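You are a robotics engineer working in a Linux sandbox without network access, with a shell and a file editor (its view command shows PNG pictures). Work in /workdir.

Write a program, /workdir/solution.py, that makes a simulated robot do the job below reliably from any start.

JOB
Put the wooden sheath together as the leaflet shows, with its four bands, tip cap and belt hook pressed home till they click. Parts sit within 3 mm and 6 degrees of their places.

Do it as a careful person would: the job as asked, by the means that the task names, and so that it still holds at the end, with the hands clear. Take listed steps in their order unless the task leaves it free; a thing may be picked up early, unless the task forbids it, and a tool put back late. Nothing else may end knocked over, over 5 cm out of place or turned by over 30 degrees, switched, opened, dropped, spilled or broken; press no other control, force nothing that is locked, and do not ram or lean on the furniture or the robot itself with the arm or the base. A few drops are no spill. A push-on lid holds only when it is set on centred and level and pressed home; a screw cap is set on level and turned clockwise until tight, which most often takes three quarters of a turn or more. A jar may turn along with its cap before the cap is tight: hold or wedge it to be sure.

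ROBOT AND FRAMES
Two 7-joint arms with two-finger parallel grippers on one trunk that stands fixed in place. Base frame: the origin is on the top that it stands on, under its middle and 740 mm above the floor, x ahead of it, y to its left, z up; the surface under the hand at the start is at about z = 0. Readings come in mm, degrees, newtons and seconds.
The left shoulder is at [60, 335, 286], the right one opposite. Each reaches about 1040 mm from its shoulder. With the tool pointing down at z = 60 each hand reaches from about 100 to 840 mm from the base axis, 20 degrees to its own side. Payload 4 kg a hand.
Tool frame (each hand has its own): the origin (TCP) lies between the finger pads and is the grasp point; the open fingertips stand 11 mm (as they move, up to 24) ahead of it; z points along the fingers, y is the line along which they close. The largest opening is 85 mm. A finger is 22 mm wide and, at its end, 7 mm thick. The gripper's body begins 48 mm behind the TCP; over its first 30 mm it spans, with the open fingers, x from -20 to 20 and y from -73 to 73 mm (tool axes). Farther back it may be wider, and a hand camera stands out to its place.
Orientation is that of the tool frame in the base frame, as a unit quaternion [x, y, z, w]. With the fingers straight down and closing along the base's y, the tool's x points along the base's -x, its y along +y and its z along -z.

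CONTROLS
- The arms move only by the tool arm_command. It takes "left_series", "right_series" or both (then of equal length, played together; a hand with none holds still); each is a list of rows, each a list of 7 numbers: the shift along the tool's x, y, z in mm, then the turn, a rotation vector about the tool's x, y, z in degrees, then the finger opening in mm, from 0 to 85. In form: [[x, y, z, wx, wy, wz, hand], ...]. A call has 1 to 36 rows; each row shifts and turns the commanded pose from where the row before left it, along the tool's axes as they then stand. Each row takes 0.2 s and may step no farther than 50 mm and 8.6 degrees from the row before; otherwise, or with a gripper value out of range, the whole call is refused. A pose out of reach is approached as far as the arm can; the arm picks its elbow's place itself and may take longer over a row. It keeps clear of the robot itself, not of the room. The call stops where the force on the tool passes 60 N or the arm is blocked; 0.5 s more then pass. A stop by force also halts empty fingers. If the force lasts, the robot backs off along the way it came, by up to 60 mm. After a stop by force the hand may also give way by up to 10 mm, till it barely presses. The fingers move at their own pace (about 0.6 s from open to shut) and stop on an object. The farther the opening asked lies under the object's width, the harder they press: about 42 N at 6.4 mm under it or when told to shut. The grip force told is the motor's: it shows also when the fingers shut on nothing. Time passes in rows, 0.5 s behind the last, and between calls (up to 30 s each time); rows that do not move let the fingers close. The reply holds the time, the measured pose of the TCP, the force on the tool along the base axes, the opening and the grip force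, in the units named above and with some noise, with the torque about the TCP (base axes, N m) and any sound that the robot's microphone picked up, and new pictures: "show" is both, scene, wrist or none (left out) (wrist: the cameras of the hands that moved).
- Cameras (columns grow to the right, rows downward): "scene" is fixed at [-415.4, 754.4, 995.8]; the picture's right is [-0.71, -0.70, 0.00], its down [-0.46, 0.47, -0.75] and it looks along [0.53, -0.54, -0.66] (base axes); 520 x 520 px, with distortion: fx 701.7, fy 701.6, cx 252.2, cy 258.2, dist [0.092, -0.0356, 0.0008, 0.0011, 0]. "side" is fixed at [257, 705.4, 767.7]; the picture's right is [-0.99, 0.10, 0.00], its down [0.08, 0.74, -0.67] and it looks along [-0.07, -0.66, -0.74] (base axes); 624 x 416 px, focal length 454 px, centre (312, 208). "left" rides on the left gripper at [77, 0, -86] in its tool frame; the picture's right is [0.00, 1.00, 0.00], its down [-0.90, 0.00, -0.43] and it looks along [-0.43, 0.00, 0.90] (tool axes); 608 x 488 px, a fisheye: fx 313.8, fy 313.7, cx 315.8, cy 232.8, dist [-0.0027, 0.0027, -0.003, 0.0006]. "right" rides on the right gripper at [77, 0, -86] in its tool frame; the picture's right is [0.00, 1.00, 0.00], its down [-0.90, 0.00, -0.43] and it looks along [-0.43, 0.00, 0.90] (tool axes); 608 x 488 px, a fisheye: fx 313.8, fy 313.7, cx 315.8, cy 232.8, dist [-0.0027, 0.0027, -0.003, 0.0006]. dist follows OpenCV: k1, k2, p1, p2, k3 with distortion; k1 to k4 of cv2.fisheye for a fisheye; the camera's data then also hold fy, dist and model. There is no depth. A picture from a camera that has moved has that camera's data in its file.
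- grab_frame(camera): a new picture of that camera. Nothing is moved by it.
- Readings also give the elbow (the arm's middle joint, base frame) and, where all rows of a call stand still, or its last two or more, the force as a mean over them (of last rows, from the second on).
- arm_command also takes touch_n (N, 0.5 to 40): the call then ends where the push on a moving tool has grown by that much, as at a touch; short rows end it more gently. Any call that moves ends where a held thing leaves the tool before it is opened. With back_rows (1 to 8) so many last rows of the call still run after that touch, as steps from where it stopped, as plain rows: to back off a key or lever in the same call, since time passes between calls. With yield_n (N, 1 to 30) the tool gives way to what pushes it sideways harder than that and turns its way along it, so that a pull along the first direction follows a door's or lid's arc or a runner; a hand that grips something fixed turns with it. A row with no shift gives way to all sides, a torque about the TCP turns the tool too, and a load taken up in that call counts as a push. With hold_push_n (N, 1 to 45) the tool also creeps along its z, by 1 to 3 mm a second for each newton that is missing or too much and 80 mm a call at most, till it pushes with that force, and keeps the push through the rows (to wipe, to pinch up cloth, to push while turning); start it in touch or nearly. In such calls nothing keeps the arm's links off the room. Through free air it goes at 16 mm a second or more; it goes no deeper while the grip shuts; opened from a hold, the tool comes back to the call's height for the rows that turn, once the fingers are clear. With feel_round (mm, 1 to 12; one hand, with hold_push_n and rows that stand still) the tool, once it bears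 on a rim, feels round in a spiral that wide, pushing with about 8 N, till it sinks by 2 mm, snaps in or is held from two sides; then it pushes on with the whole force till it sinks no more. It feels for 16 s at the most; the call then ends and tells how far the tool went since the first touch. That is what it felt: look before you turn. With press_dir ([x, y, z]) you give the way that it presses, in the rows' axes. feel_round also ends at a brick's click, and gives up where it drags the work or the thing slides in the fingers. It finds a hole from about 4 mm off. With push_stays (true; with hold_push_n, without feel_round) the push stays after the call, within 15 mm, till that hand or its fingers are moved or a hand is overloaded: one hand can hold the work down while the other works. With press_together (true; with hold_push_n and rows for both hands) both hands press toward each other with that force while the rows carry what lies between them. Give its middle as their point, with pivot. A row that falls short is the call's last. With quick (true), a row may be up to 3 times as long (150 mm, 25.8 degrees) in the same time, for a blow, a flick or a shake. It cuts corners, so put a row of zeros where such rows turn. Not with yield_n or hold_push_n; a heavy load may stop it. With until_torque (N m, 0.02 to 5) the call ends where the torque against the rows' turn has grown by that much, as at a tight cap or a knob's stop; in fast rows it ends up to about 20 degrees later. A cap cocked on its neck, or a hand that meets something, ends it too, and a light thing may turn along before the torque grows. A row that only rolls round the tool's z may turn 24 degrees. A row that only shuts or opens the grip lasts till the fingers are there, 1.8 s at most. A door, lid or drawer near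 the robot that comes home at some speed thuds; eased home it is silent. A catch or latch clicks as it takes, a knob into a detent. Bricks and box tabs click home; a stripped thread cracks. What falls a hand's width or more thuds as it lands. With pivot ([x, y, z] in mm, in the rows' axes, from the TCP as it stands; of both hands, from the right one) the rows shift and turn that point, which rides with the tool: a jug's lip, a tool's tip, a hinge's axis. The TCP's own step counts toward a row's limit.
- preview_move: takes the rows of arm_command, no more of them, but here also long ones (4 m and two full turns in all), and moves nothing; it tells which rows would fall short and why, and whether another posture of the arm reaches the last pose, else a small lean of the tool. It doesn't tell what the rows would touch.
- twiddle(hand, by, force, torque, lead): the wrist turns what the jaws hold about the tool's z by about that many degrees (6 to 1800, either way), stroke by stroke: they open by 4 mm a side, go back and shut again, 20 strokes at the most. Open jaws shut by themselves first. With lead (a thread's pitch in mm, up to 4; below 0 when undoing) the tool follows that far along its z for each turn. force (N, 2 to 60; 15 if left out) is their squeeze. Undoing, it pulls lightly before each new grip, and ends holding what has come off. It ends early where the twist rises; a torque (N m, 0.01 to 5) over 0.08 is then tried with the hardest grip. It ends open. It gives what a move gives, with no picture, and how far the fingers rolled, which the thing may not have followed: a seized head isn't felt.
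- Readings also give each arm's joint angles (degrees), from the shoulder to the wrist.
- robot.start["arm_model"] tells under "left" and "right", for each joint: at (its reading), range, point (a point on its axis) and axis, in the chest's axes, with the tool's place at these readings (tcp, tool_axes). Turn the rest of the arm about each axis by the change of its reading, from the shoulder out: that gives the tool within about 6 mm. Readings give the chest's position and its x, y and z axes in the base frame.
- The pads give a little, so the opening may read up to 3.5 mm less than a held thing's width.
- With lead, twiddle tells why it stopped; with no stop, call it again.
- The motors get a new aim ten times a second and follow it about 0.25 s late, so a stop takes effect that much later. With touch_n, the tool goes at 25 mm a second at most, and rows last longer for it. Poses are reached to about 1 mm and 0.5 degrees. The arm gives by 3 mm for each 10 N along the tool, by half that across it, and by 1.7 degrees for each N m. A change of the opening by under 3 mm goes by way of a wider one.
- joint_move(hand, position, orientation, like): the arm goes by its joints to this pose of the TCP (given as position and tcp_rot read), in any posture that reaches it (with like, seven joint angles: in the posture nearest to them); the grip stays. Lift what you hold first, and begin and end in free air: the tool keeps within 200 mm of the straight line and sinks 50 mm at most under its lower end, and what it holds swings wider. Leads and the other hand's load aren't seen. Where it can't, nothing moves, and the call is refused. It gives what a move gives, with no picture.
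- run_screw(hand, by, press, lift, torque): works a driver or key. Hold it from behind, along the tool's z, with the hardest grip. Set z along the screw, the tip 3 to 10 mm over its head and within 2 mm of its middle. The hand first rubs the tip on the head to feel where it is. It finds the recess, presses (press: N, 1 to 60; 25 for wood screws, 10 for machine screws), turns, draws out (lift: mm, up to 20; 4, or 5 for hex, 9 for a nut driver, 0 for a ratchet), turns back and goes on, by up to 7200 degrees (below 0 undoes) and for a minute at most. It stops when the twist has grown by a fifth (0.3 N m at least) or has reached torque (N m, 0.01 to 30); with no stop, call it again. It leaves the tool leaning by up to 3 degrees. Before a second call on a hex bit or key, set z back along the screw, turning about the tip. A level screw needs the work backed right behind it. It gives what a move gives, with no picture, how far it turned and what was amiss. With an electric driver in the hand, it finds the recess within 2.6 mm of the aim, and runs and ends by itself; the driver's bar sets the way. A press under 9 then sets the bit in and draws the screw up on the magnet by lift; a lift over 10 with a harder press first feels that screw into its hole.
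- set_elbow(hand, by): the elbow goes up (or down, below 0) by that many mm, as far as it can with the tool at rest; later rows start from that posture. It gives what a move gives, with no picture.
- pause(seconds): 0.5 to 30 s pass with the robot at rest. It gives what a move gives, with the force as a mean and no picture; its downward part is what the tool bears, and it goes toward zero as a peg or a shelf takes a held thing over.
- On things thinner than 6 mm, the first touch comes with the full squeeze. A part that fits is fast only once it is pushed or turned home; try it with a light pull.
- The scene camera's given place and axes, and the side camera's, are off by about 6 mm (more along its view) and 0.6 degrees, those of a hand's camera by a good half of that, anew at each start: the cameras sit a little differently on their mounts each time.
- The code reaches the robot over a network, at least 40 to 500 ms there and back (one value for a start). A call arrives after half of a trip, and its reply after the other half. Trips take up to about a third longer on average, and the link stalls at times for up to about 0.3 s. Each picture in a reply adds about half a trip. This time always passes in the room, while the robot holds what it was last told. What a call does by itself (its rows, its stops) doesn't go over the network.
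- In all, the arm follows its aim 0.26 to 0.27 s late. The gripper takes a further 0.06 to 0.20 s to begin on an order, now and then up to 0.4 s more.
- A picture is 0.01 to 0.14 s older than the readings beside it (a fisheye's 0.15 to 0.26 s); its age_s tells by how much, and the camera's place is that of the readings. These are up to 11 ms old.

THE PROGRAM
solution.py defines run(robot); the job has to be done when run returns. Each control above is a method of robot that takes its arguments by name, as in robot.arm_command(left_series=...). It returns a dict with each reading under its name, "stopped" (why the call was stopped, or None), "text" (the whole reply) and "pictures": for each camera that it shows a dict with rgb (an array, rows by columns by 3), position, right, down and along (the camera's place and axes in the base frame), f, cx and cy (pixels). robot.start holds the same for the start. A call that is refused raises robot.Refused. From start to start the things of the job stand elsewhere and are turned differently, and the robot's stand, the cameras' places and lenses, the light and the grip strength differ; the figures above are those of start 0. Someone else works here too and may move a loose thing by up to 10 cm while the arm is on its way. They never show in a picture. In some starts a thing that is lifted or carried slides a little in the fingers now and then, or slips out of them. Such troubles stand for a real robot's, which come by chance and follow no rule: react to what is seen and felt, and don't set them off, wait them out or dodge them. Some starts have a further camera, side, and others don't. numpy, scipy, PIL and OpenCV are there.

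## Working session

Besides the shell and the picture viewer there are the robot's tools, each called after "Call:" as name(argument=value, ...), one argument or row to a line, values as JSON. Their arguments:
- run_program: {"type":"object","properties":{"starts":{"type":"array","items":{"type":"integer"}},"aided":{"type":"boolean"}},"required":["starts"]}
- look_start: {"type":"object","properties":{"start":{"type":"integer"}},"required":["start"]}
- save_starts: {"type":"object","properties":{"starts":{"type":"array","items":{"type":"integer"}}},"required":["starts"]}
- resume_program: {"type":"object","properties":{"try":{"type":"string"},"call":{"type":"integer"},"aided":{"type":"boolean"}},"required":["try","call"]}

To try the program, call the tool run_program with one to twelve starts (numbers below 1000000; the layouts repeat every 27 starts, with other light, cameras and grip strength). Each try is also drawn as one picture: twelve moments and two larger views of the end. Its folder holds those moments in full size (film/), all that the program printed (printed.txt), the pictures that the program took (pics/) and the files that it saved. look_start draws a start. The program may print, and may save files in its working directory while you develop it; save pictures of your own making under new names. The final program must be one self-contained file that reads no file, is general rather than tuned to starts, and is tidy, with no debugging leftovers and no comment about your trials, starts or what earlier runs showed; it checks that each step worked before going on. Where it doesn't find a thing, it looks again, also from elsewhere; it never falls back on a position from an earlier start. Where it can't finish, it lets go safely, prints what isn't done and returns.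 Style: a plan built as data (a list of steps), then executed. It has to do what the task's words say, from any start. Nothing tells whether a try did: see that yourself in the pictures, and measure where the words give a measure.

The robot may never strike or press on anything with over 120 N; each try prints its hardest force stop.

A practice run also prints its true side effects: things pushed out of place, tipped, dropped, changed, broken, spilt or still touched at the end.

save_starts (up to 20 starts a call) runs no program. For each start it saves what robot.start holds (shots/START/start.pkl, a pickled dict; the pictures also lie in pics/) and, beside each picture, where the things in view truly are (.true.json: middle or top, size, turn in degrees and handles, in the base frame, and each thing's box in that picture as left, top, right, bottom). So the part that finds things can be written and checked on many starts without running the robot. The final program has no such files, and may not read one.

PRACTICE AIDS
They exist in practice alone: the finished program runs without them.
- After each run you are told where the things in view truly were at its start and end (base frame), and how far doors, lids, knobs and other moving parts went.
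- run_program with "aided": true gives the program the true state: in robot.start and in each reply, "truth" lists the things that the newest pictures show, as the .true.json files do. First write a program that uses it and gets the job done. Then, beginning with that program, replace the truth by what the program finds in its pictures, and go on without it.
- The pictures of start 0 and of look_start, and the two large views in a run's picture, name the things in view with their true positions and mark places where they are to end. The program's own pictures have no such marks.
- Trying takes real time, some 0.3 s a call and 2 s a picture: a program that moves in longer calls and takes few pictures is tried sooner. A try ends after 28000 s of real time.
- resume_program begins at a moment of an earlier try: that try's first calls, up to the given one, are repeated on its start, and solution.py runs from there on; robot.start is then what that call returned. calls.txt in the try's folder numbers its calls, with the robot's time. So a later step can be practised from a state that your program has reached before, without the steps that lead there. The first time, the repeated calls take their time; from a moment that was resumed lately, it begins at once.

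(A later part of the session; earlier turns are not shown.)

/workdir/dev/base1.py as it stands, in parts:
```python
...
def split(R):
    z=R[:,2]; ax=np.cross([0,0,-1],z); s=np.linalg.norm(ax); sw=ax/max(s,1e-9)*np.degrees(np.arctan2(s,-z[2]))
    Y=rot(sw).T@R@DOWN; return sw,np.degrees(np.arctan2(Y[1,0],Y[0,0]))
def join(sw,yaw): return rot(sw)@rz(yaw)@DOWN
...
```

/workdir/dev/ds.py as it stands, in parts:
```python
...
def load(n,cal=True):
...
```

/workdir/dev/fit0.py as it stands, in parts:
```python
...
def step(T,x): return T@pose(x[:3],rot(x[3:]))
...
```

```bash
cd /workdir && sed -n '/slide band 1/,$p' runs/030_start1/trace.txt | cut -c1-150 | grep -v "settle x" | head -130
```

```text
== slide band 1 on @750 t=1160 cpu=123
  take @750 sheath left lean -0 w53 open 69 cost 0.3 at [676.6  79.1  21.6] yaw -180
    fit#59 confirm sheath support 0.78 d [ 1.1 -0.6  0.0] [-0.0  0.0 -0.1] at [626.4  72.3  14.7] 179.99 T [628  71  20] -180 0
      758 l [677.4  78.7  21.7] F [ 0.3 -0.1 -1.3] w 69.3 touch 
  put_down @762 left lean -0 w53 open 69 cost 0.3 at [567.2  31.0  21.6] yaw 90
      765 l [567.4  28.4  24.8] F [-0.2  0.5 -2.3] w 53.1 touch 
      769 l [567.7  30.9  22.0] F [-1.1 -1.0  2.0] w 53.1 touch 
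  take @771 band 1 left lean 25 w58 open 74 cost 0.0 at [323.6 -81.4  23.7] yaw -169
    fit#60 confirm band 1 support 0.75 d [-0.5  0.3  0.0] [-0.0 -0.0 -0.6] at [312.2 -83.3  15.5] 10.44 T [313 -83  16] 13 90
      776 l [322.6 -81.2  24.8] F [-0.1 -0.1  0.4] w 74.1 touch 
  take @783 sheath right lean 25 w53 open 69 cost 0.7 at [567.2  23.5  24.3] yaw 90
    fit#61 confirm sheath support 0.79 d [-0.4 -0.2  0.0] [-0.0  0.0  0.5] at [560.2  79.6  14.7] 90.50 T [560  79  20] 91 0
      790 r [566.3  23.5  22.6] F [-1.0  0.3  0.2] w 69.0 touch 
      795 l [564.6 279.7  64.0] F [-0.1 -0.2 -0.1] w 57.6 touch 
    fit#62 look_in_hand sheath support 0.60 d [-1.1  0.0 -0.1] [0.0 0.1 0.2] at [561.7  80.1  60.5] 90.57 T [562  79  65] 91 0
    fit#63 look_in_hand band 1 support 0.48 d [-0.4  0.0 -0.1] [0.0 1.4 0.0] at [564.7 268.4  56.0] 90.53 T [565 270  57] 148 90
  slide_along @800 [346.7   0.3   9.7] -> 336.5 9.9
      801 l [567.6 263.4  63.0] F [ 0.2 -0.8 -0.7] w 57.6 touch 
  slide_along @801 [335.7  -0.5  10.1] -> 326.5 14.5
      802 l [567.0 253.7  67.5] F [-0.3  0.4 -0.8] w 57.6 touch 
  slide_along @802 [326.2   0.6  13.6] -> 180.0 14.5
      803 l [568.6 108.2  68.1] F [ 0.1  0.9 -3.3] w 57.6 touch 
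  lay_down @803 
      804 l [569.5 108.9  27.1] F [-0.7  1.7 -4.8] w 57.6 touch 
      804 r [568.1  24.4  29.7] F [ 0.6 -0.6  2.7] w 53.1 touch 
      805 l [569.4 108.3  24.0] F [-0.2 -1.5 -4.5] w 57.6 touch 
      805 r [568.0  23.9  26.4] F [-0.1  0.5  1.7] w 53.1 touch 
== press band 1 home @809 t=1271 cpu=127
    fit#64 confirm sheath support 0.94 d [-1.6 -0.5 -0.0] [-0.0 -0.0 -0.1] at [560.4  79.5  16.5] 90.61 T [560  79  22] 91 0
    fit#65 look_over band 1 support 0.23 d [-1.2 -0.0 -0.0] [ 0.0 -0.0  0.0] at [567.4  96.8  16.0] 90.61 T [570  98  16] 89 90
    seats [103.8]
  take @818 sheath right lean 25 w58 open 74 cost 0.3 at [568.9 -40.6  25.3] yaw 91
    fit#66 confirm sheath support 0.70 d [ 1.1  0.1 -0.0] [ 0.0 -0.0 -0.1] at [560.3  80.5  16.5] 90.51 T [560  79  22] 91 0
      825 r [568.1 -39.3  25.7] F [0.4 0.2 0.0] w 73.5 touch 
      831 l [565.7 108.5  26.6] F [ 0.1 -0.3  0.5] w 74.4 touch 
  push_home @834 
  slide_along @834 [180.0  -0.5  14.6] -> 81.5 14.5
      835 l [567.2   9.3  30.4] F [ 0.3  1.0 -3.3] w 57.3 touch 
      836 l [567.4   8.2  29.9] F [-0.0  0.5 -1.8] w 57.3  
      837 l [567.6   7.5  29.6] F [ 0.1  0.1 -0.6] w 57.3  
      838 l [567.1   7.2  30.1] F [ 0.9  0.5 -1.5] w 57.3  
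      839 l [567.5   4.5  30.3] F [ 0.4  0.8 -2.0] w 57.3  
      840 l [567.1   3.7  29.8] F [ 0.8  2.1 -1.4] w 57.3  
      841 l [567.5   2.8  29.3] F [ 0.4  3.0 -1.3] w 57.3  
      842 l [567.3   2.3  29.6] F [ 1.4  4.2 -2.0] w 57.3  
      843 l [567.4   1.6  29.8] F [ 1.2  4.8 -2.0] w 57.3  
      844 l [567.6   1.3  29.4] F [ 0.8  5.7 -1.4] w 57.3  
      845 l [568.6  -0.3  29.4] F [ 0.1  6.8 -1.4] w 57.3  
      846 l [568.3  -0.5  29.2] F [ 0.8  6.8 -1.0] w 57.3  
      847 l [568.5  -1.1  28.9] F [ 0.5  8.1 -1.3] w 57.3  
      848 l [568.7  -2.1  28.8] F [-0.1  9.1 -1.0] w 57.3  
      849 l [568.7  -2.7  29.1] F [ 0.3 10.2 -2.1] w 57.3  
      850 l [567.8  -0.9  28.6] F [ 0.7  8.3 -0.4] w 57.3  
  lay_down @850 
      851 l [567.7  -1.1  28.4] F [ 1.2  8.3 -1.1] w 57.3 touch 
      851 r [568.4 -45.1  30.8] F [-1.0 -6.8 -1.3] w 57.1 touch 
      852 l [568.8  -1.1  25.4] F [-0.2  8.2  1.7] w 57.3 touch 
      852 r [569.5 -44.9  27.4] F [-1.6 -8.0  3.9] w 57.1 touch 
== slide band 2 on @856 t=1357 cpu=128
  take @856 band 2 left lean 25 w53 open 69 cost 0.0 at [399.9 163.2  24.7] yaw -160
    fit#67 confirm band 2 support 0.73 d [-0.8  0.4  0.0] [-0.0 -0.0 -0.5] at [388.2 159.4  14.6] 19.06 T [389 159  15] -160 90
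      865 l [398.8 163.4  26.4] F [-0.1 -0.1 -0.1] w 69.5 touch 
  take @873 sheath right lean 25 w53 open 69 cost 0.7 at [569.0  19.1  26.1] yaw 90
    fit#68 confirm sheath support 0.72 d [2.6 0.3 0.0] [ 0.0  0.0 -0.1] at [561.0  78.1  16.5] 90.33 T [561  78  21] 91 0
      881 r [569.3  22.4  28.3] F [ 0.0 -1.0 -0.4] w 70.0 touch 
      886 l [565.9 279.4  65.8] F [-0.4  0.3  0.3] w 53.2 touch 
    fit#69 look_in_hand sheath support 0.42 d [0.8 0.0 0.0] [-0.0  0.5 -0.1] at [560.3  77.0  60.7] 90.08 T [560  77  66] 90 0
    fit#70 look_in_hand band 2 support 0.51 d [-0.4  0.0 -0.0] [ 0.0  1.4 -0.0] at [566.0 267.2  56.0] 89.90 T [566 268  56] 0 90
  slide_along @890 [346.8   0.1  10.3] -> 336.5 9.9
      891 l [567.6 261.8  64.3] F [0.1 0.0 0.1] w 53.2 touch 
  slide_along @891 [336.3  -0.3  10.8] -> 326.5 13.600000000000001
      892 l [567.3 251.6  66.4] F [-0.3  0.4 -0.7] w 53.2 touch 
  push_home @892 
  slide_along @892 [326.2  -0.1  12.7] -> 146.5 13.600000000000001
      893 l [567.4  71.9  69.4] F [ 1.2  1.6 -2.9] w 53.2 touch 
      894 l [567.1  70.0  70.4] F [ 1.4  2.1 -4.8] w 53.2  
      895 l [567.3  69.1  70.2] F [ 0.5  2.0 -4.7] w 53.2  
      896 l [567.1  67.7  70.4] F [ 1.2  2.0 -5.6] w 53.2  
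      897 l [567.5  67.1  69.5] F [ 0.7  2.6 -4.3] w 53.2  
      898 l [567.9  65.4  69.8] F [ 0.4  3.7 -5.1] w 53.2  
      899 l [568.0  65.3  69.2] F [ 0.5  4.1 -4.5] w 53.2  
      900 l [567.7  65.0  68.8] F [ 0.9  4.7 -4.0] w 53.2  
      901 l [567.7  64.2  69.1] F [ 1.0  5.3 -4.9] w 53.2  
      902 l [568.1  63.3  69.1] F [ 0.6  6.7 -4.9] w 53.2  
      903 l [567.9  62.8  68.9] F [ 1.6  7.3 -5.1] w 53.2  
      904 l [568.6  61.8  69.1] F [ 0.9  8.4 -5.5] w 53.2  
      905 l [568.3  60.9  68.5] F [ 1.2  9.4 -4.7] w 53.2  
      906 l [568.4  60.4  68.8] F [ 1.5 10.0 -5.7] w 53.2  
      907 l [569.0  59.9  69.2] F [ 1.8 10.8 -5.7] w 53.2  
      908 l [568.6  61.2  69.1] F [ 1.7  8.0 -5.1] w 53.2  
  lay_down @908 
      909 l [569.3  61.3  27.6] F [ 1.7  9.5 -4.6] w 53.2 touch 
      909 r [569.6  15.2  30.6] F [-1.1 -8.8  2.2] w 53.0 touch 
      910 l [569.1  61.2  24.4] F [ 1.4  7.7 -1.9] w 53.2 touch 
      910 r [569.7  15.0  27.2] F [-1.4 -8.1  5.2] w 53.0 touch 
== slide band 3 on @914 t=1464 cpu=129
  take @914 band 3 left lean 25 w48 open 64 cost 0.3 at [289.6  30.6  25.7] yaw 168
    fit#71 confirm band 3 support 0.56 d [-1.3 -0.0  0.0] [-0.0 -0.0 -0.8] at [276.7  33.3  13.8] -12.78 T [278  33  14] 173 90
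      924 l [287.8  30.8  27.4] F [ 0.9 -0.6  0.7] w 64.0 touch 
  take @935 sheath right lean 25 w49 open 65 cost 0.8 at [569.9  73.4  26.9] yaw 90
    fit#72 confirm sheath support 0.86 d [5.0 2.1 0.0] [-0.0  0.0  0.2] at [560.6  75.2  16.5] 90.09 T [560  75  22] 90 0
  TROUBLE the sheath has shifted @941
  free_hands @941 
  put_down @944 left lean 25 w48 open 64 cost 0.3 at [289.6  30.6  25.7] yaw 168
      953 l [290.4  30.1  30.2] F [ 0.6 -0.6 -0.1] w 47.8 touch 
      956 l [289.8  31.3  26.1] F [ 0.3  0.2 -0.1] w 47.8 touch ['row 4 (left hand): force']
== slide band 3 on @958 t=1539 cpu=131
  take @958 band 3 left lean 25 w48 open 64 cost 0.0 at [289.6  30.6  25.7] yaw 168
    fit#73 confirm band 3 support 0.58 d [-0.1  0.7  0.0] [-0.0 -0.0 -1.0] at [278.0  33.7  13.8] -12.97 T [279  34  14] -100 90
      962 l [290.9  32.7  28.4] F [-0.2  0.0  0.5] w 64.0 touch 
  take @969 sheath right lean 25 w49 open 65 cost 0.8 at [567.9  78.3  26.9] yaw 90
    fit#74 confirm sheath support 0.89 d [-0.6  0.4  0.0] [-0.0 -0.0  0.0] at [560.2  74.6  16.5] 90.11 T [560  75  22] 90 0
      977 r [570.1  77.1  28.6] F [ 0.2  0.7 -0.5] w 65.2 touch 
      982 l [567.0 276.5  68.1] F [0.6 0.8 0.3] w 47.7 touch 
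    fit#75 look_in_hand sheath support 0.65 d [-0.4  0.0 -0.0] [-0.0  0.1 -0.2] at [560.5  75.8  61.6] 90.42 T [560  76  67] 90 0
    fit#76 look_in_hand band 3 support 0.41 d [-0.3  0.0 -0.0] [ 0.0  0.3 -0.0] at [567.1 264.5  56.1] 90.50 T [567 265  56] 63 90
  slide_along @987 [346.5   0.2   9.8] -> 336.5 9.9
      988 l [566.0 260.5  69.8] F [-0.6 -0.1  0.2] w 47.7 touch 
  slide_along @988 [336.6   0.4  10.9] -> 326.5 12.700000000000001
      989 l [565.8 250.3  71.0] F [-0.5  0.0 -1.8] w 47.7 touch 
  push_home @989 
  slide_along @989 [326.1   1.1  11.4] -> 211.5 12.700000000000001
      990 l [567.5 136.3  70.5] F [-0.1  0.8 -1.1] w 47.7 touch 
      991 l [567.8 134.7  71.3] F [-0.1  0.8 -2.0] w 47.7  
      992 l [567.9 133.6  71.0] F [-0.9  0.8 -1.6] w 47.7  
      993 l [567.4 131.8  71.4] F [ 0.1  0.4 -1.9] w 47.7  
      994 l [567.5 131.0  71.6] F [-0.3  0.9 -2.9] w 47.7  
      995 l [567.7 130.5  71.6] F [-0.2  1.7 -2.9] w 47.7  
      996 l [568.2 129.3  71.1] F [-0.5  3.7 -3.0] w 47.7  
      997 l [568.2 128.4  71.2] F [-0.3  4.4 -3.0] w 47.7  
```

```bash
cd /workdir && grep -c heard runs/030_start1/trace.txt; for r in 029_start13 029_start3 030_start3 030_start1; do echo $r; stat -c '%y %n' runs/$r/solution.py runs/$r/film.png runs/$r/state*.pkl | sed 's/2026-12-//; s/\..* runs.*\// /' | sort | tr '\n' ';'; echo; done; nproc; uptime; cat dev/e8.py | head -70
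```

```text
0
029_start13
1970-01-01 00:00:00 film.png;21 23:41:06 solution.py;21 23:47:16 state_132.pkl;21 23:48:01 state_150.pkl;21 23:48:48 state_170.pkl;21 23:50:18 state_191.pkl;21 23:51:03 state_209.pkl;21 23:52:07 state_234.pkl;21 23:57:00 state_325.pkl;
029_start3
1970-01-01 00:00:00 film.png;21 23:41:06 solution.py;21 23:46:45 state_132.pkl;21 23:47:27 state_150.pkl;21 23:48:09 state_170.pkl;21 23:48:51 state_188.pkl;21 23:49:35 state_207.pkl;21 23:50:43 state_229.pkl;21 23:54:22 state_299.pkl;
030_start3
1970-01-01 00:00:00 film.png;22 00:04:25 solution.py;22 00:09:15 state_130.pkl;22 00:09:25 state_134.pkl;22 00:09:34 state_138.pkl;22 00:14:17 state_264.pkl;22 00:14:57 state_283.pkl;22 00:15:31 state_301.pkl;22 00:15:40 state_305.pkl;22 00:15:49 state_309.pkl;22 00:20:14 state_433.pkl;22 00:20:25 state_437.pkl;22 00:20:35 state_441.pkl;22 00:25:19 state_566.pkl;22 00:25:29 state_570.pkl;
030_start1
1970-01-01 00:00:00 film.png;22 00:04:26 solution.py;22 00:09:29 state_149.pkl;22 00:10:13 state_171.pkl;22 00:10:56 state_192.pkl;22 00:16:31 state_355.pkl;22 00:17:12 state_376.pkl;22 00:17:56 state_400.pkl;22 00:23:45 state_565.pkl;22 00:24:23 state_583.pkl;22 00:25:08 state_605.pkl;22 00:25:54 state_626.pkl;22 00:26:40 state_649.pkl;22 00:27:19 state_671.pkl;22 00:28:10 state_698.pkl;22 00:28:28 state_710.pkl;22 00:29:42 state_750.pkl;22 00:33:00 state_809.pkl;22 00:36:09 state_856.pkl;22 00:39:47 state_914.pkl;22 00:41:30 state_958.pkl;22 00:45:11 state_1013.pkl;22 00:48:16 state_1062.pkl;22 00:51:33 state_1118.pkl;22 00:55:13 state_1173.pkl;22 00:58:51 state_1227.pkl;22 01:01:54 state_1278.pkl;22 01:04:55 state_1330.pkl;22 01:12:01 state_1500.pkl;22 01:15:03 state_1547.pkl;22 01:21:49 state_1712.pkl;22 01:24:45 state_1757.pkl;22 01:27:41 state_1808.pkl;22 01:34:26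 state_1978.pkl;22 01:37:30 state_2027.pkl;22 01:40:37 state_2080.pkl;22 01:47:35 state_2251.pkl;22 01:50:27 state_2298.pkl;
2
 01:57:24 up  7:18,  0 users,  load average: 0.02, 0.04, 0.03
def run(robot):
    b=Bot(robot); h='right'
    try:
        W=pose([350,169.6,59.7],rz(-90)); K=at([3,0,-9],down(180,25),0,58)
        b.fine(h,W@pose([320,0,11])@K,n=1,step=10,touch_n=8)
        for x,z in((250,12.5),(190,13.5),(150,14),(120,14.2),(95,14.2)):
            b.go(h,W@pose([x,0,z])@K,step=10,touch_n=10); print('   left',b.last['left_position'],b.last['left_force'])
        b.tell(h,'band'); b.snap('side')
        b.go(h,W@pose([70,0,14.2])@K,step=3,touch_n=6)
        for i in range(10):
            b.shift(h,[0,2,0],still=2); print('   left',b.last['left_position'],b.last['left_force'],b.last['right_mean force'],(np.linalg.inv(W)@b.meas(h)@np.linalg.inv(K))[:3,3].round(1))
            if abs(b.last['right_force'][1])>30 or b.extra(): break
        b.tell(h,'band','front');b.snap('side');b.snap('scene')
    finally: save()
```

```bash
cd /workdir && stat -c '%y %n' runs/025*/printed.txt runs/025*/data.pkl | sed 's/2026-12-//; s/\..* runs\// /' | sort | tr '\n' ';'; echo; for r in 012 014 015 016 017; do echo "--- $r"; cut -c1-230 runs/${r}_start0/printed.txt | head -24; done; tail -22 runs/012_start0/solution.py
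```

```text
21 21:06:52 025_start9/data.pkl;21 21:06:52 025_start9/printed.txt;21 21:07:24 025_start6/data.pkl;21 21:07:24 025_start6/printed.txt;21 21:08:07 025_start14/data.pkl;21 21:08:07 025_start14/printed.txt;21 21:09:37 025_start2/data.pkl;21 21:09:37 025_start2/printed.txt;21 21:11:51 025_start11/data.pkl;21 21:11:51 025_start11/printed.txt;21 21:12:09 025_start10/data.pkl;21 21:12:09 025_start10/printed.txt;21 21:12:29 025_start4/data.pkl;21 21:12:29 025_start4/printed.txt;21 21:12:37 025_start12/data.pkl;21 21:12:37 025_start12/printed.txt;21 21:12:44 025_start13/data.pkl;21 21:12:44 025_start13/printed.txt;21 21:12:55 025_start5/data.pkl;21 21:12:55 025_start5/printed.txt;21 21:12:58 025_start7/data.pkl;21 21:12:58 025_start7/printed.txt;21 21:13:28 025_start3/data.pkl;21 21:13:28 025_start3/printed.txt;
--- 012
r [ 348.6 -161.3   78.7] err [-1.4  0.2 -0.3] [-0.  -0.5 -0. ] F [0.1, -0.6, -0.7] M [-0.04, -0.01, -0.03] w 58.2 q7 -56.7 t 223.7 
r [ 350.8 -161.2   78.6] err [ 0.8  0.3 -0.4] [ 0.1  0.2 -0. ] F [0.5, -0.2, -0.9] M [-0.01, 0.0, -0.02] w 58.2 q7 -57.8 t 224.5 
r [350.1 -91.6  79.3] err [ 0.1 -0.1 -1.2] [-0.1 -0.2 -0.1] F [-0.5, 1.1, -0.4] M [0.01, 0.04, 0.0] w 58.2 q7 -66.2 t 227.9 
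   left [349.8, 125.7, 83.6] [0.0, -0.9, -2.7]
r [350.4 -30.8  81. ] err [ 0.4  0.7 -0.5] [-0.  -0.3 -0.1] F [-0.6, 0.8, -0.2] M [0.01, 0.03, 0.01] w 58.2 q7 -75.0 t 230.9 
   left [349.9, 125.8, 83.6] [-0.2, 0.4, -2.7]
r [349.9   9.   81.3] err [-0.1  0.5 -0.7] [-0.  -0.3 -0.1] F [-0.5, 0.3, -0.1] M [0.0, -0.02, -0.01] w 58.2 q7 -81.1 t 233.2 
   left [349.8, 125.8, 83.6] [0.3, -0.3, -2.5]
r [349.9  38.6  82. ] err [-0.1  0.1 -0.2] [-0.  -0.3 -0.1] F [-0.1, -0.2, 0.3] M [0.04, 0.04, -0.02] w 58.2 q7 -85.7 t 235.0 
   left [349.9, 125.8, 83.3] [0.5, 0.4, -2.9]
r [350.3  64.   82.4] err [0.3 0.5 0.2] [-0.  -0.3 -0.1] F [0.3, -0.3, 0.6] M [0.01, 0.06, 0.01] w 58.2 q7 -89.6 t 236.7 
   left [349.7, 125.8, 83.2] [0.3, 0.2, -3.6]
  TRUTH [('ass band', [350.0, 75.0, 74.0], 18.0, 90, [58.0, 90.0]), ('ass band', [229.0, -82.0, 15.0], -101.0, 90, [0.0, 30.0]), ('ass band', [100.0, -129.0, 14.0], -100.0, 90, [0.0, 28.0]), ('ass band', [269.0, -124.0, 13.0], -11
r [351.1  82.2  82.3] err [ 1.1 -6.3  0.1] [ 0.1 -0.2 -0.3] F [0.3, 0.0, 0.3] M [0.0, 0.05, -0.07] w 58.2 q7 -92.6 t 239.5 ['heard: snap', 'stopped in row 9 (right hand): the force on the tool changed']
r [350.9  83.5  81.7] err [-0.2 -0.7 -0.6] [0. 0. 0.] F [1.1, -2.4, 1.4] M [0.05, 0.04, -0.08] w 58.2 q7 -92.5 t 240.8 
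   left [350.3, 129.6, 82.5] [-2.2, 3.0, -4.3] [0.76, -2.17, 1.3] [75.   1.  13.7]
r [351.5  84.2  81.6] err [ 0.4 -2.  -0.7] [-0.1  0.1  0. ] F [0.9, -4.8, 1.1] M [0.07, 0.05, -0.06] w 58.2 q7 -92.7 t 242.0 
   left [350.8, 130.5, 82.6] [-0.9, 3.7, -3.8] [0.62, -4.31, 1.56] [74.3  1.6 13.6]
r [351.2  85.   81.6] err [ 0.1 -3.2 -0.7] [-0.1  0.1  0. ] F [1.5, -5.5, 2.3] M [0.13, 0.01, -0.03] w 58.2 q7 -92.8 t 243.3 
   left [350.8, 131.0, 82.5] [-1.3, 5.8, -4.0] [0.96, -5.92, 1.68] [73.5  1.3 13.6]
r [351.5  86.1  81.5] err [ 0.4 -4.1 -0.8] [-0.1  0.1  0. ] F [0.8, -7.9, 2.2] M [0.15, 0.01, 0.0] w 58.2 q7 -92.9 t 244.5 
   left [350.8, 132.1, 82.4] [-1.4, 8.8, -6.0] [0.96, -8.25, 2.19] [72.4  1.6 13.5]
r [351.3  86.8  81.2] err [ 0.2 -5.4 -1.1] [-0.1 -0.1 -0.1] F [1.5, -9.6, 2.4] M [0.19, 0.06, -0.03] w 58.2 q7 -93.0 t 245.7 
   left [350.7, 132.7, 82.1] [-0.8, 10.1, -4.8] [1.19, -9.95, 2.48] [71.7  1.4 13.2]
--- 014
  TRUTH [('th front', [360.0, 8.0, 79.0], -89.0, 0, [69.0, 89.0]), ('ass band', [351.0, 94.0, 73.0], 54.0, 90, [57.0, 89.0]), ('ass band', [229.0, -82.0, 15.0], -101.0, 90, [0.0, 30.0]), ('ass band', [100.0, -129.0, 14.0], -100.0,
r [350.9  81.7  81.7] err [0.2 1.6 0. ] [-0.1 -0.1 -0.1] F [0.5, 2.4, 1.5] M [0.04, -0.01, -0.03] w 58.0 q7 -92.2 t 242.3 
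  pull [0.54, 1.06, 2.16] [350.4, 127.7, 82.5]
r [351.   80.5  82. ] err [0.3 3.4 0.3] [ 0.  -0.2  0. ] F [1.8, 4.7, 1.4] M [0.19, 0.12, -0.22] w 58.0 q7 -91.8 t 244.0 
  pull [0.85, 4.96, 0.92] [350.5, 126.4, 83.1]
r [350.8  74.8  81.6] err [ 0.1  0.7 -0.1] [-0.2 -0.4  0.1] F [0.7, -0.9, -0.4] M [0.02, 0.02, -0.01] w 58.0 q7 -91.4 t 245.4 ['heard: pop']
  pull [1.1, 0.47, -0.11] [350.6, 128.6, 83.2]
  TRUTH [('th front', [360.0, 7.0, 79.0], -89.0, 1, [68.0, 90.0]), ('ass band', [351.0, 86.0, 73.0], 12.0, 90, [57.0, 89.0]), ('ass band', [229.0, -82.0, 15.0], -101.0, 90, [0.0, 30.0]), ('ass band', [100.0, -129.0, 14.0], -100.0,
r [350.4  80.4  81.9] err [-0.3  0.3  0.2] [-0.2 -0.3  0.1] F [2.0, -0.3, -0.1] M [0.01, 0.02, -0.04] w 58.0 q7 -92.2 t 247.1 
  pull [1.41, -0.54, 0.23] [350.3, 128.4, 83.2]
r [350.4  80.4  81.9] err [-0.3  0.3  0.2] [-0.2 -0.3  0.1] F [-1.1, -0.1, -0.6] M [-0.01, 0.0, 0.0] w 78.3 q7 -92.2 t 248.9 
  TRUTH [('th front', [360.0, 7.0, 79.0], -89.0, 1, [68.0, 90.0]), ('ass band', [351.0, 92.0, 73.0], 86.0, 91, [57.0, 89.0]), ('ass band', [229.0, -82.0, 15.0], -101.0, 90, [0.0, 30.0]), ('ass band', [100.0, -129.0, 14.0], -100.0,
r [349.3  50.3 145.5] err [-1.1 -0.1  0.4] [-0.2 -0.4  0.1] F [-0.9, -0.1, -1.2] M [0.03, -0.01, 0.03] w 78.3 q7 -97.5 t 250.2 
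  TRUTH [('th front', [360.0, 7.0, 79.0], -89.0, 1, [67.0, 90.0]), ('ass band', [351.0, 92.0, 73.0], 87.0, 91, [57.0, 89.0]), ('ass band', [229.0, -82.0, 15.0], -101.0, 90, [0.0, 30.0]), ('ass band', [100.0, -129.0, 14.0], -100.0,
r [350.  -98.  204.4] err [-0.4  1.6 -0.7] [-0.2 -0.4  0.1] F [-0.9, 0.1, 0.0] M [-0.01, -0.02, 0.01] w 78.3 q7 -83.1 t 252.1 
[]
[]
[]
[]
l [385.6 157.7  82.6] err [-0.1 -0.6 -0.4] [-0.2 -0.  -0. ] F [0.6, -0.5, -3.2] M [0.25, 0.03, -0.01] w 57.6 q7 -61.0 t 277.2 
  TRUTH [('th front', [395.0, 36.0, 78.0], -89.0, 1, [67.0, 89.0]), ('ass band', [386.0, 121.0, 73.0], 88.0, 91, [56.0, 89.0]), ('ass band', [229.0, -82.0, 15.0], -101.0, 90, [0.0, 30.0]), ('ass band', [100.0, -129.0, 14.0], -100.
l [350.5 127.8  82.6] err [-0.2 -0.5 -0.4] [-0.1  0.1 -0.1] F [0.3, 0.2, -2.4] M [0.2, 0.0, -0.02] w 57.6 q7 -61.3 t 278.6 
  TRUTH [('th front', [360.0, 6.0, 78.0], -89.0, 1, [67.0, 90.0]), ('ass band', [351.0, 91.0, 73.0], 85.0, 91, [56.0, 89.0]), ('ass band', [229.0, -82.0, 15.0], -101.0, 90, [0.0, 30.0]), ('ass band', [100.0, -129.0, 14.0], -100.0,
l [385.6 156.5  83.2] err [-0.1 -1.8  0.2] [0. 0. 0.] F [-0.4, 0.2, -2.7] M [0.21, 0.05, 0.0] w 57.6 q7 -60.9 t 280.4 
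--- 015
r [350.2  84.6  81.2] err [-0.5  1.5 -0.5] [-0.1 -0.   0.5] F [-0.1, 0.5, -0.8] M [-0.01, -0.02, -0.01] w 78.4 q7 -92.3 t 242.5 
  TRUTH [('th front', [360.0, 7.0, 79.0], -89.0, 1, [68.0, 90.0]), ('ass band', [351.0, 93.0, 73.0], 67.0, 91, [57.0, 90.0])]
r [350.6  54.3 145.5] err [0.2 0.9 0.4] [ 0.  -0.1  0.4] F [1.1, 0.1, 0.7] M [0.02, 0.01, -0.01] w 78.4 q7 -97.5 t 243.8 
  TRUTH [('th front', [360.0, 7.0, 79.0], -89.0, 1, [68.0, 90.0]), ('ass band', [351.0, 93.0, 73.0], 70.0, 91, [57.0, 89.0])]
r [350.6 -95.9 205.1] err [0.2 0.7 0. ] [ 0.1 -0.3  0.2] F [0.8, 0.0, 0.2] M [0.03, 0.01, -0.03] w 78.4 q7 -82.9 t 245.7 
['heard: pop']
[]
[]
[]
  TRUTH [('th front', [360.0, 7.0, 79.0], -89.0, 1, [67.0, 90.0]), ('ass band', [351.0, 93.0, 73.0], 85.0, 91, [57.0, 89.0])]
l [385.2 158.9  83.3] err [-0.4  0.8  0.6] [0. 0. 0.] F [-0.2, 0.1, -2.6] M [0.21, 0.01, -0.02] w 57.6 q7 -61.0 t 272.2 
l [351.  128.4  83.3] err [0.4 0.3 0.6] [-0.1 -0.1  0.1] F [-1.2, 0.6, -2.7] M [0.26, 0.02, 0.01] w 57.6 q7 -61.3 t 276.0 
  TRUTH [('th front', [360.0, 7.0, 79.0], -89.0, 1, [67.0, 90.0]), ('ass band', [351.0, 94.0, 73.0], 84.0, 91, [57.0, 90.0])]
l [385.2 158.6  83.1] err [-0.4  0.5  0.4] [0. 0. 0.] F [-0.1, -0.2, -3.2] M [0.24, -0.03, -0.01] w 57.6 q7 -60.7 t 277.8 
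l [350.4 129.   82.5] err [-0.2  0.9 -0.2] [-0.1 -0.1  0.1] F [0.5, -0.2, -1.9] M [0.23, 0.02, 0.03] w 57.6 q7 -60.8 t 279.6 
  TRUTH [('th front', [360.0, 7.0, 78.0], -89.0, 1, [67.0, 90.0]), ('ass band', [351.0, 94.0, 73.0], 84.0, 91, [57.0, 89.0])]
l [385.6 158.8  82.6] err [ 0.   0.7 -0.1] [0. 0. 0.] F [0.1, -0.2, -2.6] M [0.25, -0.02, -0.04] w 57.6 q7 -60.4 t 281.2 
l [351.2 128.4  82.9] err [0.6 0.3 0.2] [-0.1 -0.1  0.1] F [0.2, 0.2, -2.4] M [0.24, 0.01, 0.01] w 57.6 q7 -60.6 t 282.4 
  TRUTH [('th front', [360.0, 7.0, 78.0], -89.0, 1, [67.0, 90.0]), ('ass band', [351.0, 93.0, 73.0], 84.0, 91, [57.0, 89.0])]
l [386.1 156.7  83.7] err [ 0.5 -1.4  1. ] [-0.1 -0.1  0.1] F [-0.1, 0.4, -2.4] M [0.24, 0.02, 0.02] w 57.6 q7 -60.4 t 284.4 
l [350.6 127.1  83.4] err [ 0.  -1.   0.7] [-0.1 -0.1  0.1] F [0.4, -0.3, -2.5] M [0.21, 0.01, 0.0] w 57.6 q7 -60.5 t 285.4 
  TRUTH [('th front', [360.0, 6.0, 79.0], -89.0, 1, [67.0, 90.0]), ('ass band', [351.0, 92.0, 73.0], 84.0, 91, [57.0, 90.0])]
l [385.3 157.4  81.8] err [-0.3 -0.7 -0.9] [-0.2  0.   0.2] F [-0.2, -0.2, -2.7] M [0.26, -0.03, 0.04] w 57.6 q7 -59.7 t 286.5 
l [351.3 127.7  82.8] err [ 0.7 -0.4  0.1] [ 0.  -0.1  0.1] F [-0.8, -0.9, -2.3] M [0.24, -0.01, -0.04] w 57.6 q7 -60.5 t 287.3 
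--- 016
r [350.2  84.6  81.1] err [-0.5  1.5 -0.6] [-0.1 -0.   0.5] F [-0.1, 0.5, -0.8] M [-0.01, -0.02, -0.01] w 78.4 q7 -92.3 t 242.2 
r [351.2  54.6 145.3] err [0.8 1.2 0.2] [ 0.  -0.1  0.4] F [0.3, 0.3, -0.1] M [0.0, 0.04, -0.02] w 78.4 q7 -97.4 t 243.2 
l [351.5 127.4  28.2] err [ 0.9 -0.7  0.5] [-0.1 -0.1  0.1] F [0.4, 0.4, -2.8] M [0.25, -0.01, -0.02] w 57.6 q7 -52.1 t 244.2 
l [351.3 127.5  25.3] err [ 0.7 -0.6  1.6] [-0.2 -0.1  0. ] F [-0.2, -0.7, -0.6] M [0.3, -0.01, 0.0] w 57.6 q7 -51.8 t 245.1 ['heard: pop']
l [351.1 127.6  23.8] err [ 0.5 -0.5  0.1] [-0.2 -0.1  0. ] F [0.3, -0.7, 0.4] M [-0.03, 0.01, 0.01] w 78.0 q7 -51.8 t 246.9 
  TRUTH [('ath back', [360.0, 7.0, 7.0], 90.0, 90, [0.0, 13.0]), ('th front', [360.0, 6.0, 21.0], -89.0, 0, [11.0, 32.0])]
r [350.7 -94.8 205.1] err [0.3 1.8 0. ] [ 0.1 -0.3  0.3] F [0.2, 0.2, 0.0] M [0.02, -0.01, 0.02] w 78.4 q7 -83.2 t 248.9 
l [351.  128.4  85.2] err [0.4 0.3 1.5] [-0.2 -0.1  0. ] F [0.4, -0.5, -0.3] M [0.0, 0.02, 0.0] w 78.0 q7 -59.8 t 279.0 
l [350.7  56.2  84.5] err [0.1 0.1 0.8] [0. 0. 0.] F [0.0, -0.6, 0.1] M [0.05, -0.01, 0.02] w 78.0 q7 -70.5 t 280.1 
l [350.6  56.5  24.9] err [0.  0.4 1.2] [-0.2 -0.  -0. ] F [-1.0, 0.5, -0.8] M [-0.03, -0.02, 0.01] w 78.0 q7 -59.8 t 281.1 
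l [351.4  56.6  25.2] err [0.8 0.5 1.5] [-0.1 -0.2  0.1] F [0.7, -0.7, -0.5] M [0.02, -0.07, 0.01] w 52.4 q7 -59.9 t 282.9 
l [350.6  56.4  64.4] err [0.  0.3 0.7] [ 0.  -0.1  0.1] F [0.0, -1.0, -2.6] M [0.05, -0.05, 0.03] w 52.4 q7 -69.1 t 284.2 
  TRUTH [('ath back', [359.0, 6.0, 46.0], 103.0, 90, [39.0, 53.0]), ('th front', [359.0, 6.0, 61.0], -89.0, 0, [50.0, 71.0]), ('ass band', [350.0, 90.0, 55.0], 95.0, 91, [39.0, 71.0])]
  TRUTH [('ath back', [359.0, 6.0, 46.0], 99.0, 90, [39.0, 53.0]), ('th front', [359.0, 6.0, 61.0], -89.0, 0, [50.0, 71.0]), ('ass band', [350.0, 90.0, 55.0], 94.0, 91, [38.0, 71.0])]
--- 017
r [351.7  85.6  81.3] err [0.2 3.5 0.1] [ 0.2 -0.2  0.1] F [0.1, -6.5, 2.9] M [-0.02, 0.12, -0.01] w 58.0 q7 -92.9 t 249.1 
r [350.4  90.   82.1] err [-1.1  7.9  0.9] [ 0.1 -0.1  0.3] F [-0.5, 1.0, -0.1] M [-0.01, -0.01, 0.01] w 78.5 q7 -93.6 t 251.0 
r [350.4  60.3 146.5] err [ 0.2 -0.1  1. ] [ 0.2 -0.1 -0.1] F [-0.2, -0.1, 0.5] M [-0.01, -0.02, -0.01] w 78.5 q7 -98.7 t 252.0 
  TRUTH [('ath back', [360.0, 7.0, 64.0], 86.0, 91, [56.0, 72.0]), ('th front', [360.0, 7.0, 79.0], -89.0, 1, [68.0, 90.0]), ('ass band', [351.0, 93.0, 74.0], 71.0, 91, [58.0, 90.0])]
  TRUTH [('ath back', [360.0, 7.0, 64.0], 84.0, 91, [56.0, 72.0]), ('th front', [360.0, 7.0, 79.0], -89.0, 1, [68.0, 90.0]), ('ass band', [351.0, 93.0, 74.0], 71.0, 91, [58.0, 90.0])]
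        r=s.snap(h); print('  TRUTH',[(t['name'][-8:],t['centre'],t['yaw'],t['tilt'],t['foot_top_z']) for t in r['truth'] if any(n in t['name'] for n in names)])
def save():
    pickle.dump(LOG,open('log.pkl','wb')); pickle.dump(ARM,open('arm.pkl','wb'))
def ext(w): return np.sqrt(3600-(w/2-5)**2)-35.9
def at(P,R,tx=0,w=6): return pose(np.array(P,float)-R@[tx,0,ext(w)],R)
def still(b,h,n,**kw):
    b.last=b.r.arm_command(**{h+'_series':[[0,0,0,0,0,0,b.grip[h]]]*n},**kw); b.cmd[h]=b.meas(h)
    print('STILL',b.last[h+'_position'],b.last[h+'_force'],b.last['time'],b.extra())
def run(robot):
    b=Bot(robot); h='right'
    try:
        W=pose([350,169.6,59.7],rz(-90)); K=at([3,0,-9],down(180,25),0,58)
        b.fine(h,W@pose([320,0,11])@K,n=1,step=10,touch_n=8)
        for x,z in((250,12.5),(190,13.5),(150,14),(120,14.2),(95,14.2)):
            b.go(h,W@pose([x,0,z])@K,step=10,touch_n=10); print('   left',b.last['left_position'],b.last['left_force'])
        b.tell(h,'band'); b.snap('side')
        b.go(h,W@pose([70,0,14.2])@K,step=3,touch_n=6)
        for i in range(10):
            b.shift(h,[0,2,0],still=2); print('   left',b.last['left_position'],b.last['left_force'],b.last['right_mean force'],(np.linalg.inv(W)@b.meas(h)@np.linalg.inv(K))[:3,3].round(1))
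            if abs(b.last['right_force'][1])>30 or b.extra(): break
        b.tell(h,'band','front');b.snap('side');b.snap('scene')
    finally: save()
```

```bash
cd /workdir && python - <<'E'
import re
L=open('runs/030_start1/trace.txt').read().split('\n'); k=0
for i,l in enumerate(L):
    if l.startswith('== '): step=l
    if 'seats' in l: seats=l.strip()
    if 'push_home' in l:
        o=[]
        for m in L[i+2:]:
            g=re.match(r'\s+\d+ \w \[(.*?)\] F \[(.*?)\]',m)
            if not g: break
            o.append('%s:%s'%(g[1].split()[1],g[2].split()[1]))
        k+=1
        if k in (3,4,5,6,7,8,12): print(step[3:28],seats,' '.join(o))
E
for r in 018 019 020 021; do grep -B7 -A1 "snap" runs/${r}_start0/printed.txt | cut -c1-60,75-125,150-260 | head -24; done; head -c 1500 start0/pics/000_side.json; python -c "
import pickle
for n in (0,1): print(pickle.load(open(f'/workdir/shots/{n}/start.pkl','rb')).keys())"
```

```text
slide band 3 on @958 t=15 seats [103.8] 136.3:0.8 134.7:0.8 133.6:0.8 131.8:0.4 131.0:0.9 130.5:1.7 129.3:3.7 128.4:4.4 127.7:5.7 127.0:6.3 126.9:6.8 126.0:7.2 125.5:8.7 124.7:9.1 123.9:9.7 125.8:8.0
press band 3 home @1013 t seats [ 1.0  3.9 -1.2] 133.6:-1.6 132.9:0.3 129.4:0.5 129.2:0.3 129.2:0.3 127.8:1.8 127.2:2.5 126.1:3.9 125.4:4.8 124.8:4.9 124.0:6.1 123.7:6.5 123.1:7.2 121.9:8.5 121.2:9.1 122.0:8.3
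press band 2 home @1062 t seats [ 2.7  3.0 -0.7] 67.0:0.1 65.7:1.4 64.4:2.1 63.6:2.8 63.1:3.5 62.8:4.4 62.6:4.4 61.3:6.5 60.8:6.5 60.3:7.8 59.0:8.9 58.7:9.3 57.7:9.9 56.8:10.9 55.9:11.7 58.1:8.8
press band 1 home @1118 t seats [ 0.4 -0.1 -1.5] 1.2:-1.9 1.0:-0.5 0.1:1.0 -0.3:1.1 -0.9:1.9 -2.1:2.1 -3.1:2.8 -3.2:2.9 -4.2:4.6 -4.8:5.1 -5.4:6.2 -5.9:6.8 -6.3:7.3 -7.1:8.0 -8.4:9.4 -7.2:7.6
press band 1 home @1173 t seats [ 0.5  3.9 -1.3] 2.4:-2.3 1.9:-0.7 1.4:0.7 0.1:2.6 -0.4:1.8 -1.5:2.5 -2.4:4.2 -3.1:4.5 -4.1:5.4 -4.6:6.1 -5.6:7.3 -6.0:7.7 -6.8:9.2 -7.4:9.8 -7.8:10.6 -6.2:8.1
press band 2 home @1227 t seats [ 0.4  0.4 -1.4] 70.2:0.1 68.5:0.5 67.2:1.3 65.4:1.5 64.6:2.3 63.8:3.4 63.4:4.0 62.5:4.9 62.0:5.6 61.7:6.1 60.1:7.8 59.9:8.1 59.5:9.7 59.1:9.8 57.7:10.6 59.9:8.0
press band 2 home @1547 t seats [ 0.4  3.8 -1.5] 68.1:-0.2 67.1:1.6 66.7:2.7 66.1:3.5 64.9:5.1 65.0:4.7 64.2:6.1 63.5:6.8 62.5:8.2 61.6:9.0 61.1:9.9 60.5:10.3 60.0:11.0 59.9:11.1 59.1:12.2 60.9:11.2
    F [-0.03, -0.14, 0.34] 48.7
r [350.8  81.   81.8] err [ 0.6 -2.4 -0.2] [-0.1 -0.3  0.4] -0.3] M [-0.01, 0.07, -0.02] w 58.0 q7 -91.9 t 267.
    F [0.01, -0.67, 0.04] 47.4
r [350.4  81.3  81.9] err [ 0.2 -3.1 -0.1] [-0.1 -0.3  0.3] -0.3] M [0.0, 0.05, -0.03] w 58.0 q7 -92.1 t 269.2 
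    F [1.01, -1.42, 0.3] 47.3
r [350.6  82.2  81.9] err [ 0.4 -3.2 -0.1] [-0.2 -0.2  0.4] -0.6] M [0.03, 0.0, 0.02] w 58.0 q7 -92.3 t 270.4 
    F [1.22, -2.25, 0.14] 46.8
r [351.2  83.1  82. ] err [ 1.  -3.3  0. ] [ 0.1 -0.3  0.3] 0.4] M [0.08, 0.02, -0.08] w 58.0 q7 -92.1 t 271.6 
    F [0.91, -2.59, 0.37] 46.0
--
    F [1.01, 0.04, 0.04] 47.5
r [350.2  81.3  81.6] err [ 0.  -3.1 -0.4] [-0.1 -0.3  0.3] 0.2] M [0.01, 0.03, 0.0] w 58.0 q7 -91.9 t 298.9 
    F [1.34, -0.84, 0.05] 47.4
r [350.6  82.1  81.6] err [ 0.4 -3.3 -0.4] [-0.3 -0.3  0.3] -0.3] M [-0.03, 0.06, -0.05] w 58.0 q7 -92.1 t 300.
    F [1.76, -2.22, 0.46] 46.9
r [350.8  82.5  81.5] err [ 0.6 -3.9 -0.5] [-0.2 -0.2  0.4] 0.4] M [-0.03, 0.05, -0.07] w 58.0 q7 -92.2 t 301.4
    F [1.34, -2.64, 0.46] 46.8
r [350.8  83.3  81.7] err [ 0.6 -4.1 -0.3] [-0.1 -0.3  0.2] 0.1] M [0.0, 0.04, -0.06] w 58.0 q7 -92.2 t 302.6 [
    F [1.93, -3.34, 0.66] 46.0
{"position": [257.0, 705.4, 767.7], "right": [-0.9946, 0.1038, 0.0], "down": [0.0773, 0.74, -0.6681], "along": [-0.0694, -0.6645, -0.7441], "f": 453.5, "cx": 312.0, "cy": 208.0, "age_s": 0.034}dict_keys(['stopped', 'text', 'time', 'left_position', 'left_tcp_rot', 'left_force', 'left_ft_torque', 'left_gripper_width', 'left_grasp_force', 'left_joint angles', 'left_elbow', 'right_position', 'right_tcp_rot', 'right_force', 'right_ft_torque', 'right_gripper_width', 'right_grasp_force', 'right_joint angles', 'right_elbow', 'chest position', 'chest axes', 'pictures', 'arm_model'])
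dict_keys(['stopped', 'text', 'time', 'left_position', 'left_tcp_rot', 'left_force', 'left_ft_torque', 'left_gripper_width', 'left_grasp_force', 'left_joint angles', 'left_elbow', 'right_position', 'right_tcp_rot', 'right_force', 'right_ft_torque', 'right_gripper_width', 'right_grasp_force', 'right_joint angles', 'right_elbow', 'chest position', 'chest axes', 'pictures', 'arm_model'])
```

```bash
cd /workdir && grep -E "look_in_hand peg|look_in_hand front|confirm front|TROUBLE the front" runs/030_start1/trace.txt runs/030_start3/trace.txt | cut -c14-135; grep -E "look_over band" runs/030_start1/trace.txt | sed -n 2,10p | cut -c1-90
```

```text
t1/trace.txt:    fit#7 look_in_hand peg support 0.12 d [-0.1  0.0 -0.0] [ 0.0 -0.3 -0.0] at [756.0 103.3  55.5] 179.78 T [
t1/trace.txt:    fit#9 look_in_hand peg support 0.31 d [-0.3  0.0 -0.0] [-0.0 -0.5 -0.0] at [753.0 102.6  56.3] 179.56 T [
t1/trace.txt:    fit#11 look_in_hand peg support 0.19 d [-0.2  0.0 -0.0] [ 0.0 -0.4 -0.0] at [755.0 101.6  55.6] -179.87 T
t1/trace.txt:    fit#19 look_in_hand peg support 0.32 d [-0.0  0.0  0.0] [-0.0 -0.3 -0.0] at [754.5 101.4  56.0] -179.92 T
t1/trace.txt:    fit#21 look_in_hand peg support 0.28 d [-0.2  0.0 -0.0] [ 0.0 -0.5 -0.0] at [756.1  98.4  57.5] -179.94 T
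t1/trace.txt:    fit#23 look_in_hand peg support 0.37 d [-0.0  0.0  0.0] [-0.0 -0.4 -0.0] at [754.6 101.1  57.1] 179.78 T 
t1/trace.txt:    fit#31 look_in_hand peg support 0.55 d [-0.1 -0.0  0.0] [ 0.0 -0.4 -0.0] at [556.4  66.5  56.6] 149.98 T 
t1/trace.txt:    fit#35 look_in_hand peg support 0.36 d [0.0 0.0 0.0] [ 0.0 -0.2 -0.0] at [755.5 101.6  57.8] 179.89 T [75
t1/trace.txt:    fit#37 look_in_hand peg support 0.40 d [-0.3  0.0 -0.0] [-0.0 -0.5 -0.0] at [755.8  99.5  56.4] 179.94 T 
t1/trace.txt:    fit#41 look_in_hand peg support 0.34 d [-0.1  0.0  0.0] [-0.0 -0.5 -0.0] at [754.8  55.8  57.0] 163.99 T 
t1/trace.txt:    fit#43 look_in_hand peg support 0.42 d [-0.0  0.0  0.0] [-0.0 -0.4 -0.0] at [754.0  54.6  58.1] 163.90 T 
t1/trace.txt:    fit#47 look_in_hand peg support 1.00 d [-0.4 -0.0 -0.0] [-0.0 -0.2 -0.0] at [559.5  95.1  55.6] -105.76 T
t1/trace.txt:    fit#51 confirm front support 0.03 d [ 0.2  1.0 -0.0] [ 0.0 -0.0  0.9] at [580.1 -32.5   9.2] 176.07 T [53
t1/trace.txt:  TROUBLE the front is not where it was @706
t1/trace.txt:    fit#55 confirm front support 0.91 d [ 0.6  0.6 -0.0] [-0.0 -0.0  0.1] at [533.9 -52.5   9.2] 176.63 T [53
t1/trace.txt:    fit#56 look_in_hand front support 0.60 d [0.2 0.0 0.0] [ 0.0  0.1 -0.1] at [627.0 135.9  61.6] 179.52 T [
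t3/trace.txt:    fit#14 look_in_hand peg support 0.56 d [ 0.0 -0.0  0.0] [ 0.0  0.1 -0.0] at [246.3 213.7  58.1] -106.51 T
t3/trace.txt:    fit#30 look_in_hand peg support 0.35 d [0.3 0.0 0.0] [ 0.0 -0.1 -0.0] at [206.1 215.4  56.8] -76.24 T [20
    fit#78 look_over band 3 support 0.83 d [-1.2  0.0  0.0] [-0.0  0.0  0.0] at [567.2 117
    fit#79 look_over band 2 support 0.68 d [ 0.9  0.0 -0.0] [-0.0  0.0  0.0] at [567.5  57
    fit#80 look_over band 1 support 0.76 d [1.0 0.0 0.0] [-0.0 -0.0  0.0] at [567.8 -10.1 
    fit#83 look_over band 3 support 0.80 d [-3.7  0.0  0.0] [-0.0 -0.0  0.0] at [567.3 115
    fit#84 look_over band 2 support 0.56 d [0.0 0.0 0.0] [-0.0  0.0  0.0] at [567.9  54.6 
    fit#85 look_over band 1 support 0.62 d [ 2.7 -0.0  0.0] [ 0.0 -0.0 -0.0] at [568.4 -10
    fit#88 look_over band 3 support 0.84 d [-1.5 -0.0  0.0] [ 0.0 -0.0 -0.0] at [566.7 114
    fit#89 look_over band 2 support 0.91 d [-0.1 -0.0 -0.0] [0.0 0.0 0.0] at [567.5  50.8 
    fit#90 look_over band 1 support 0.68 d [ 0.4 -0.0  0.0] [ 0.0 -0.0 -0.0] at [568.2 -13
```

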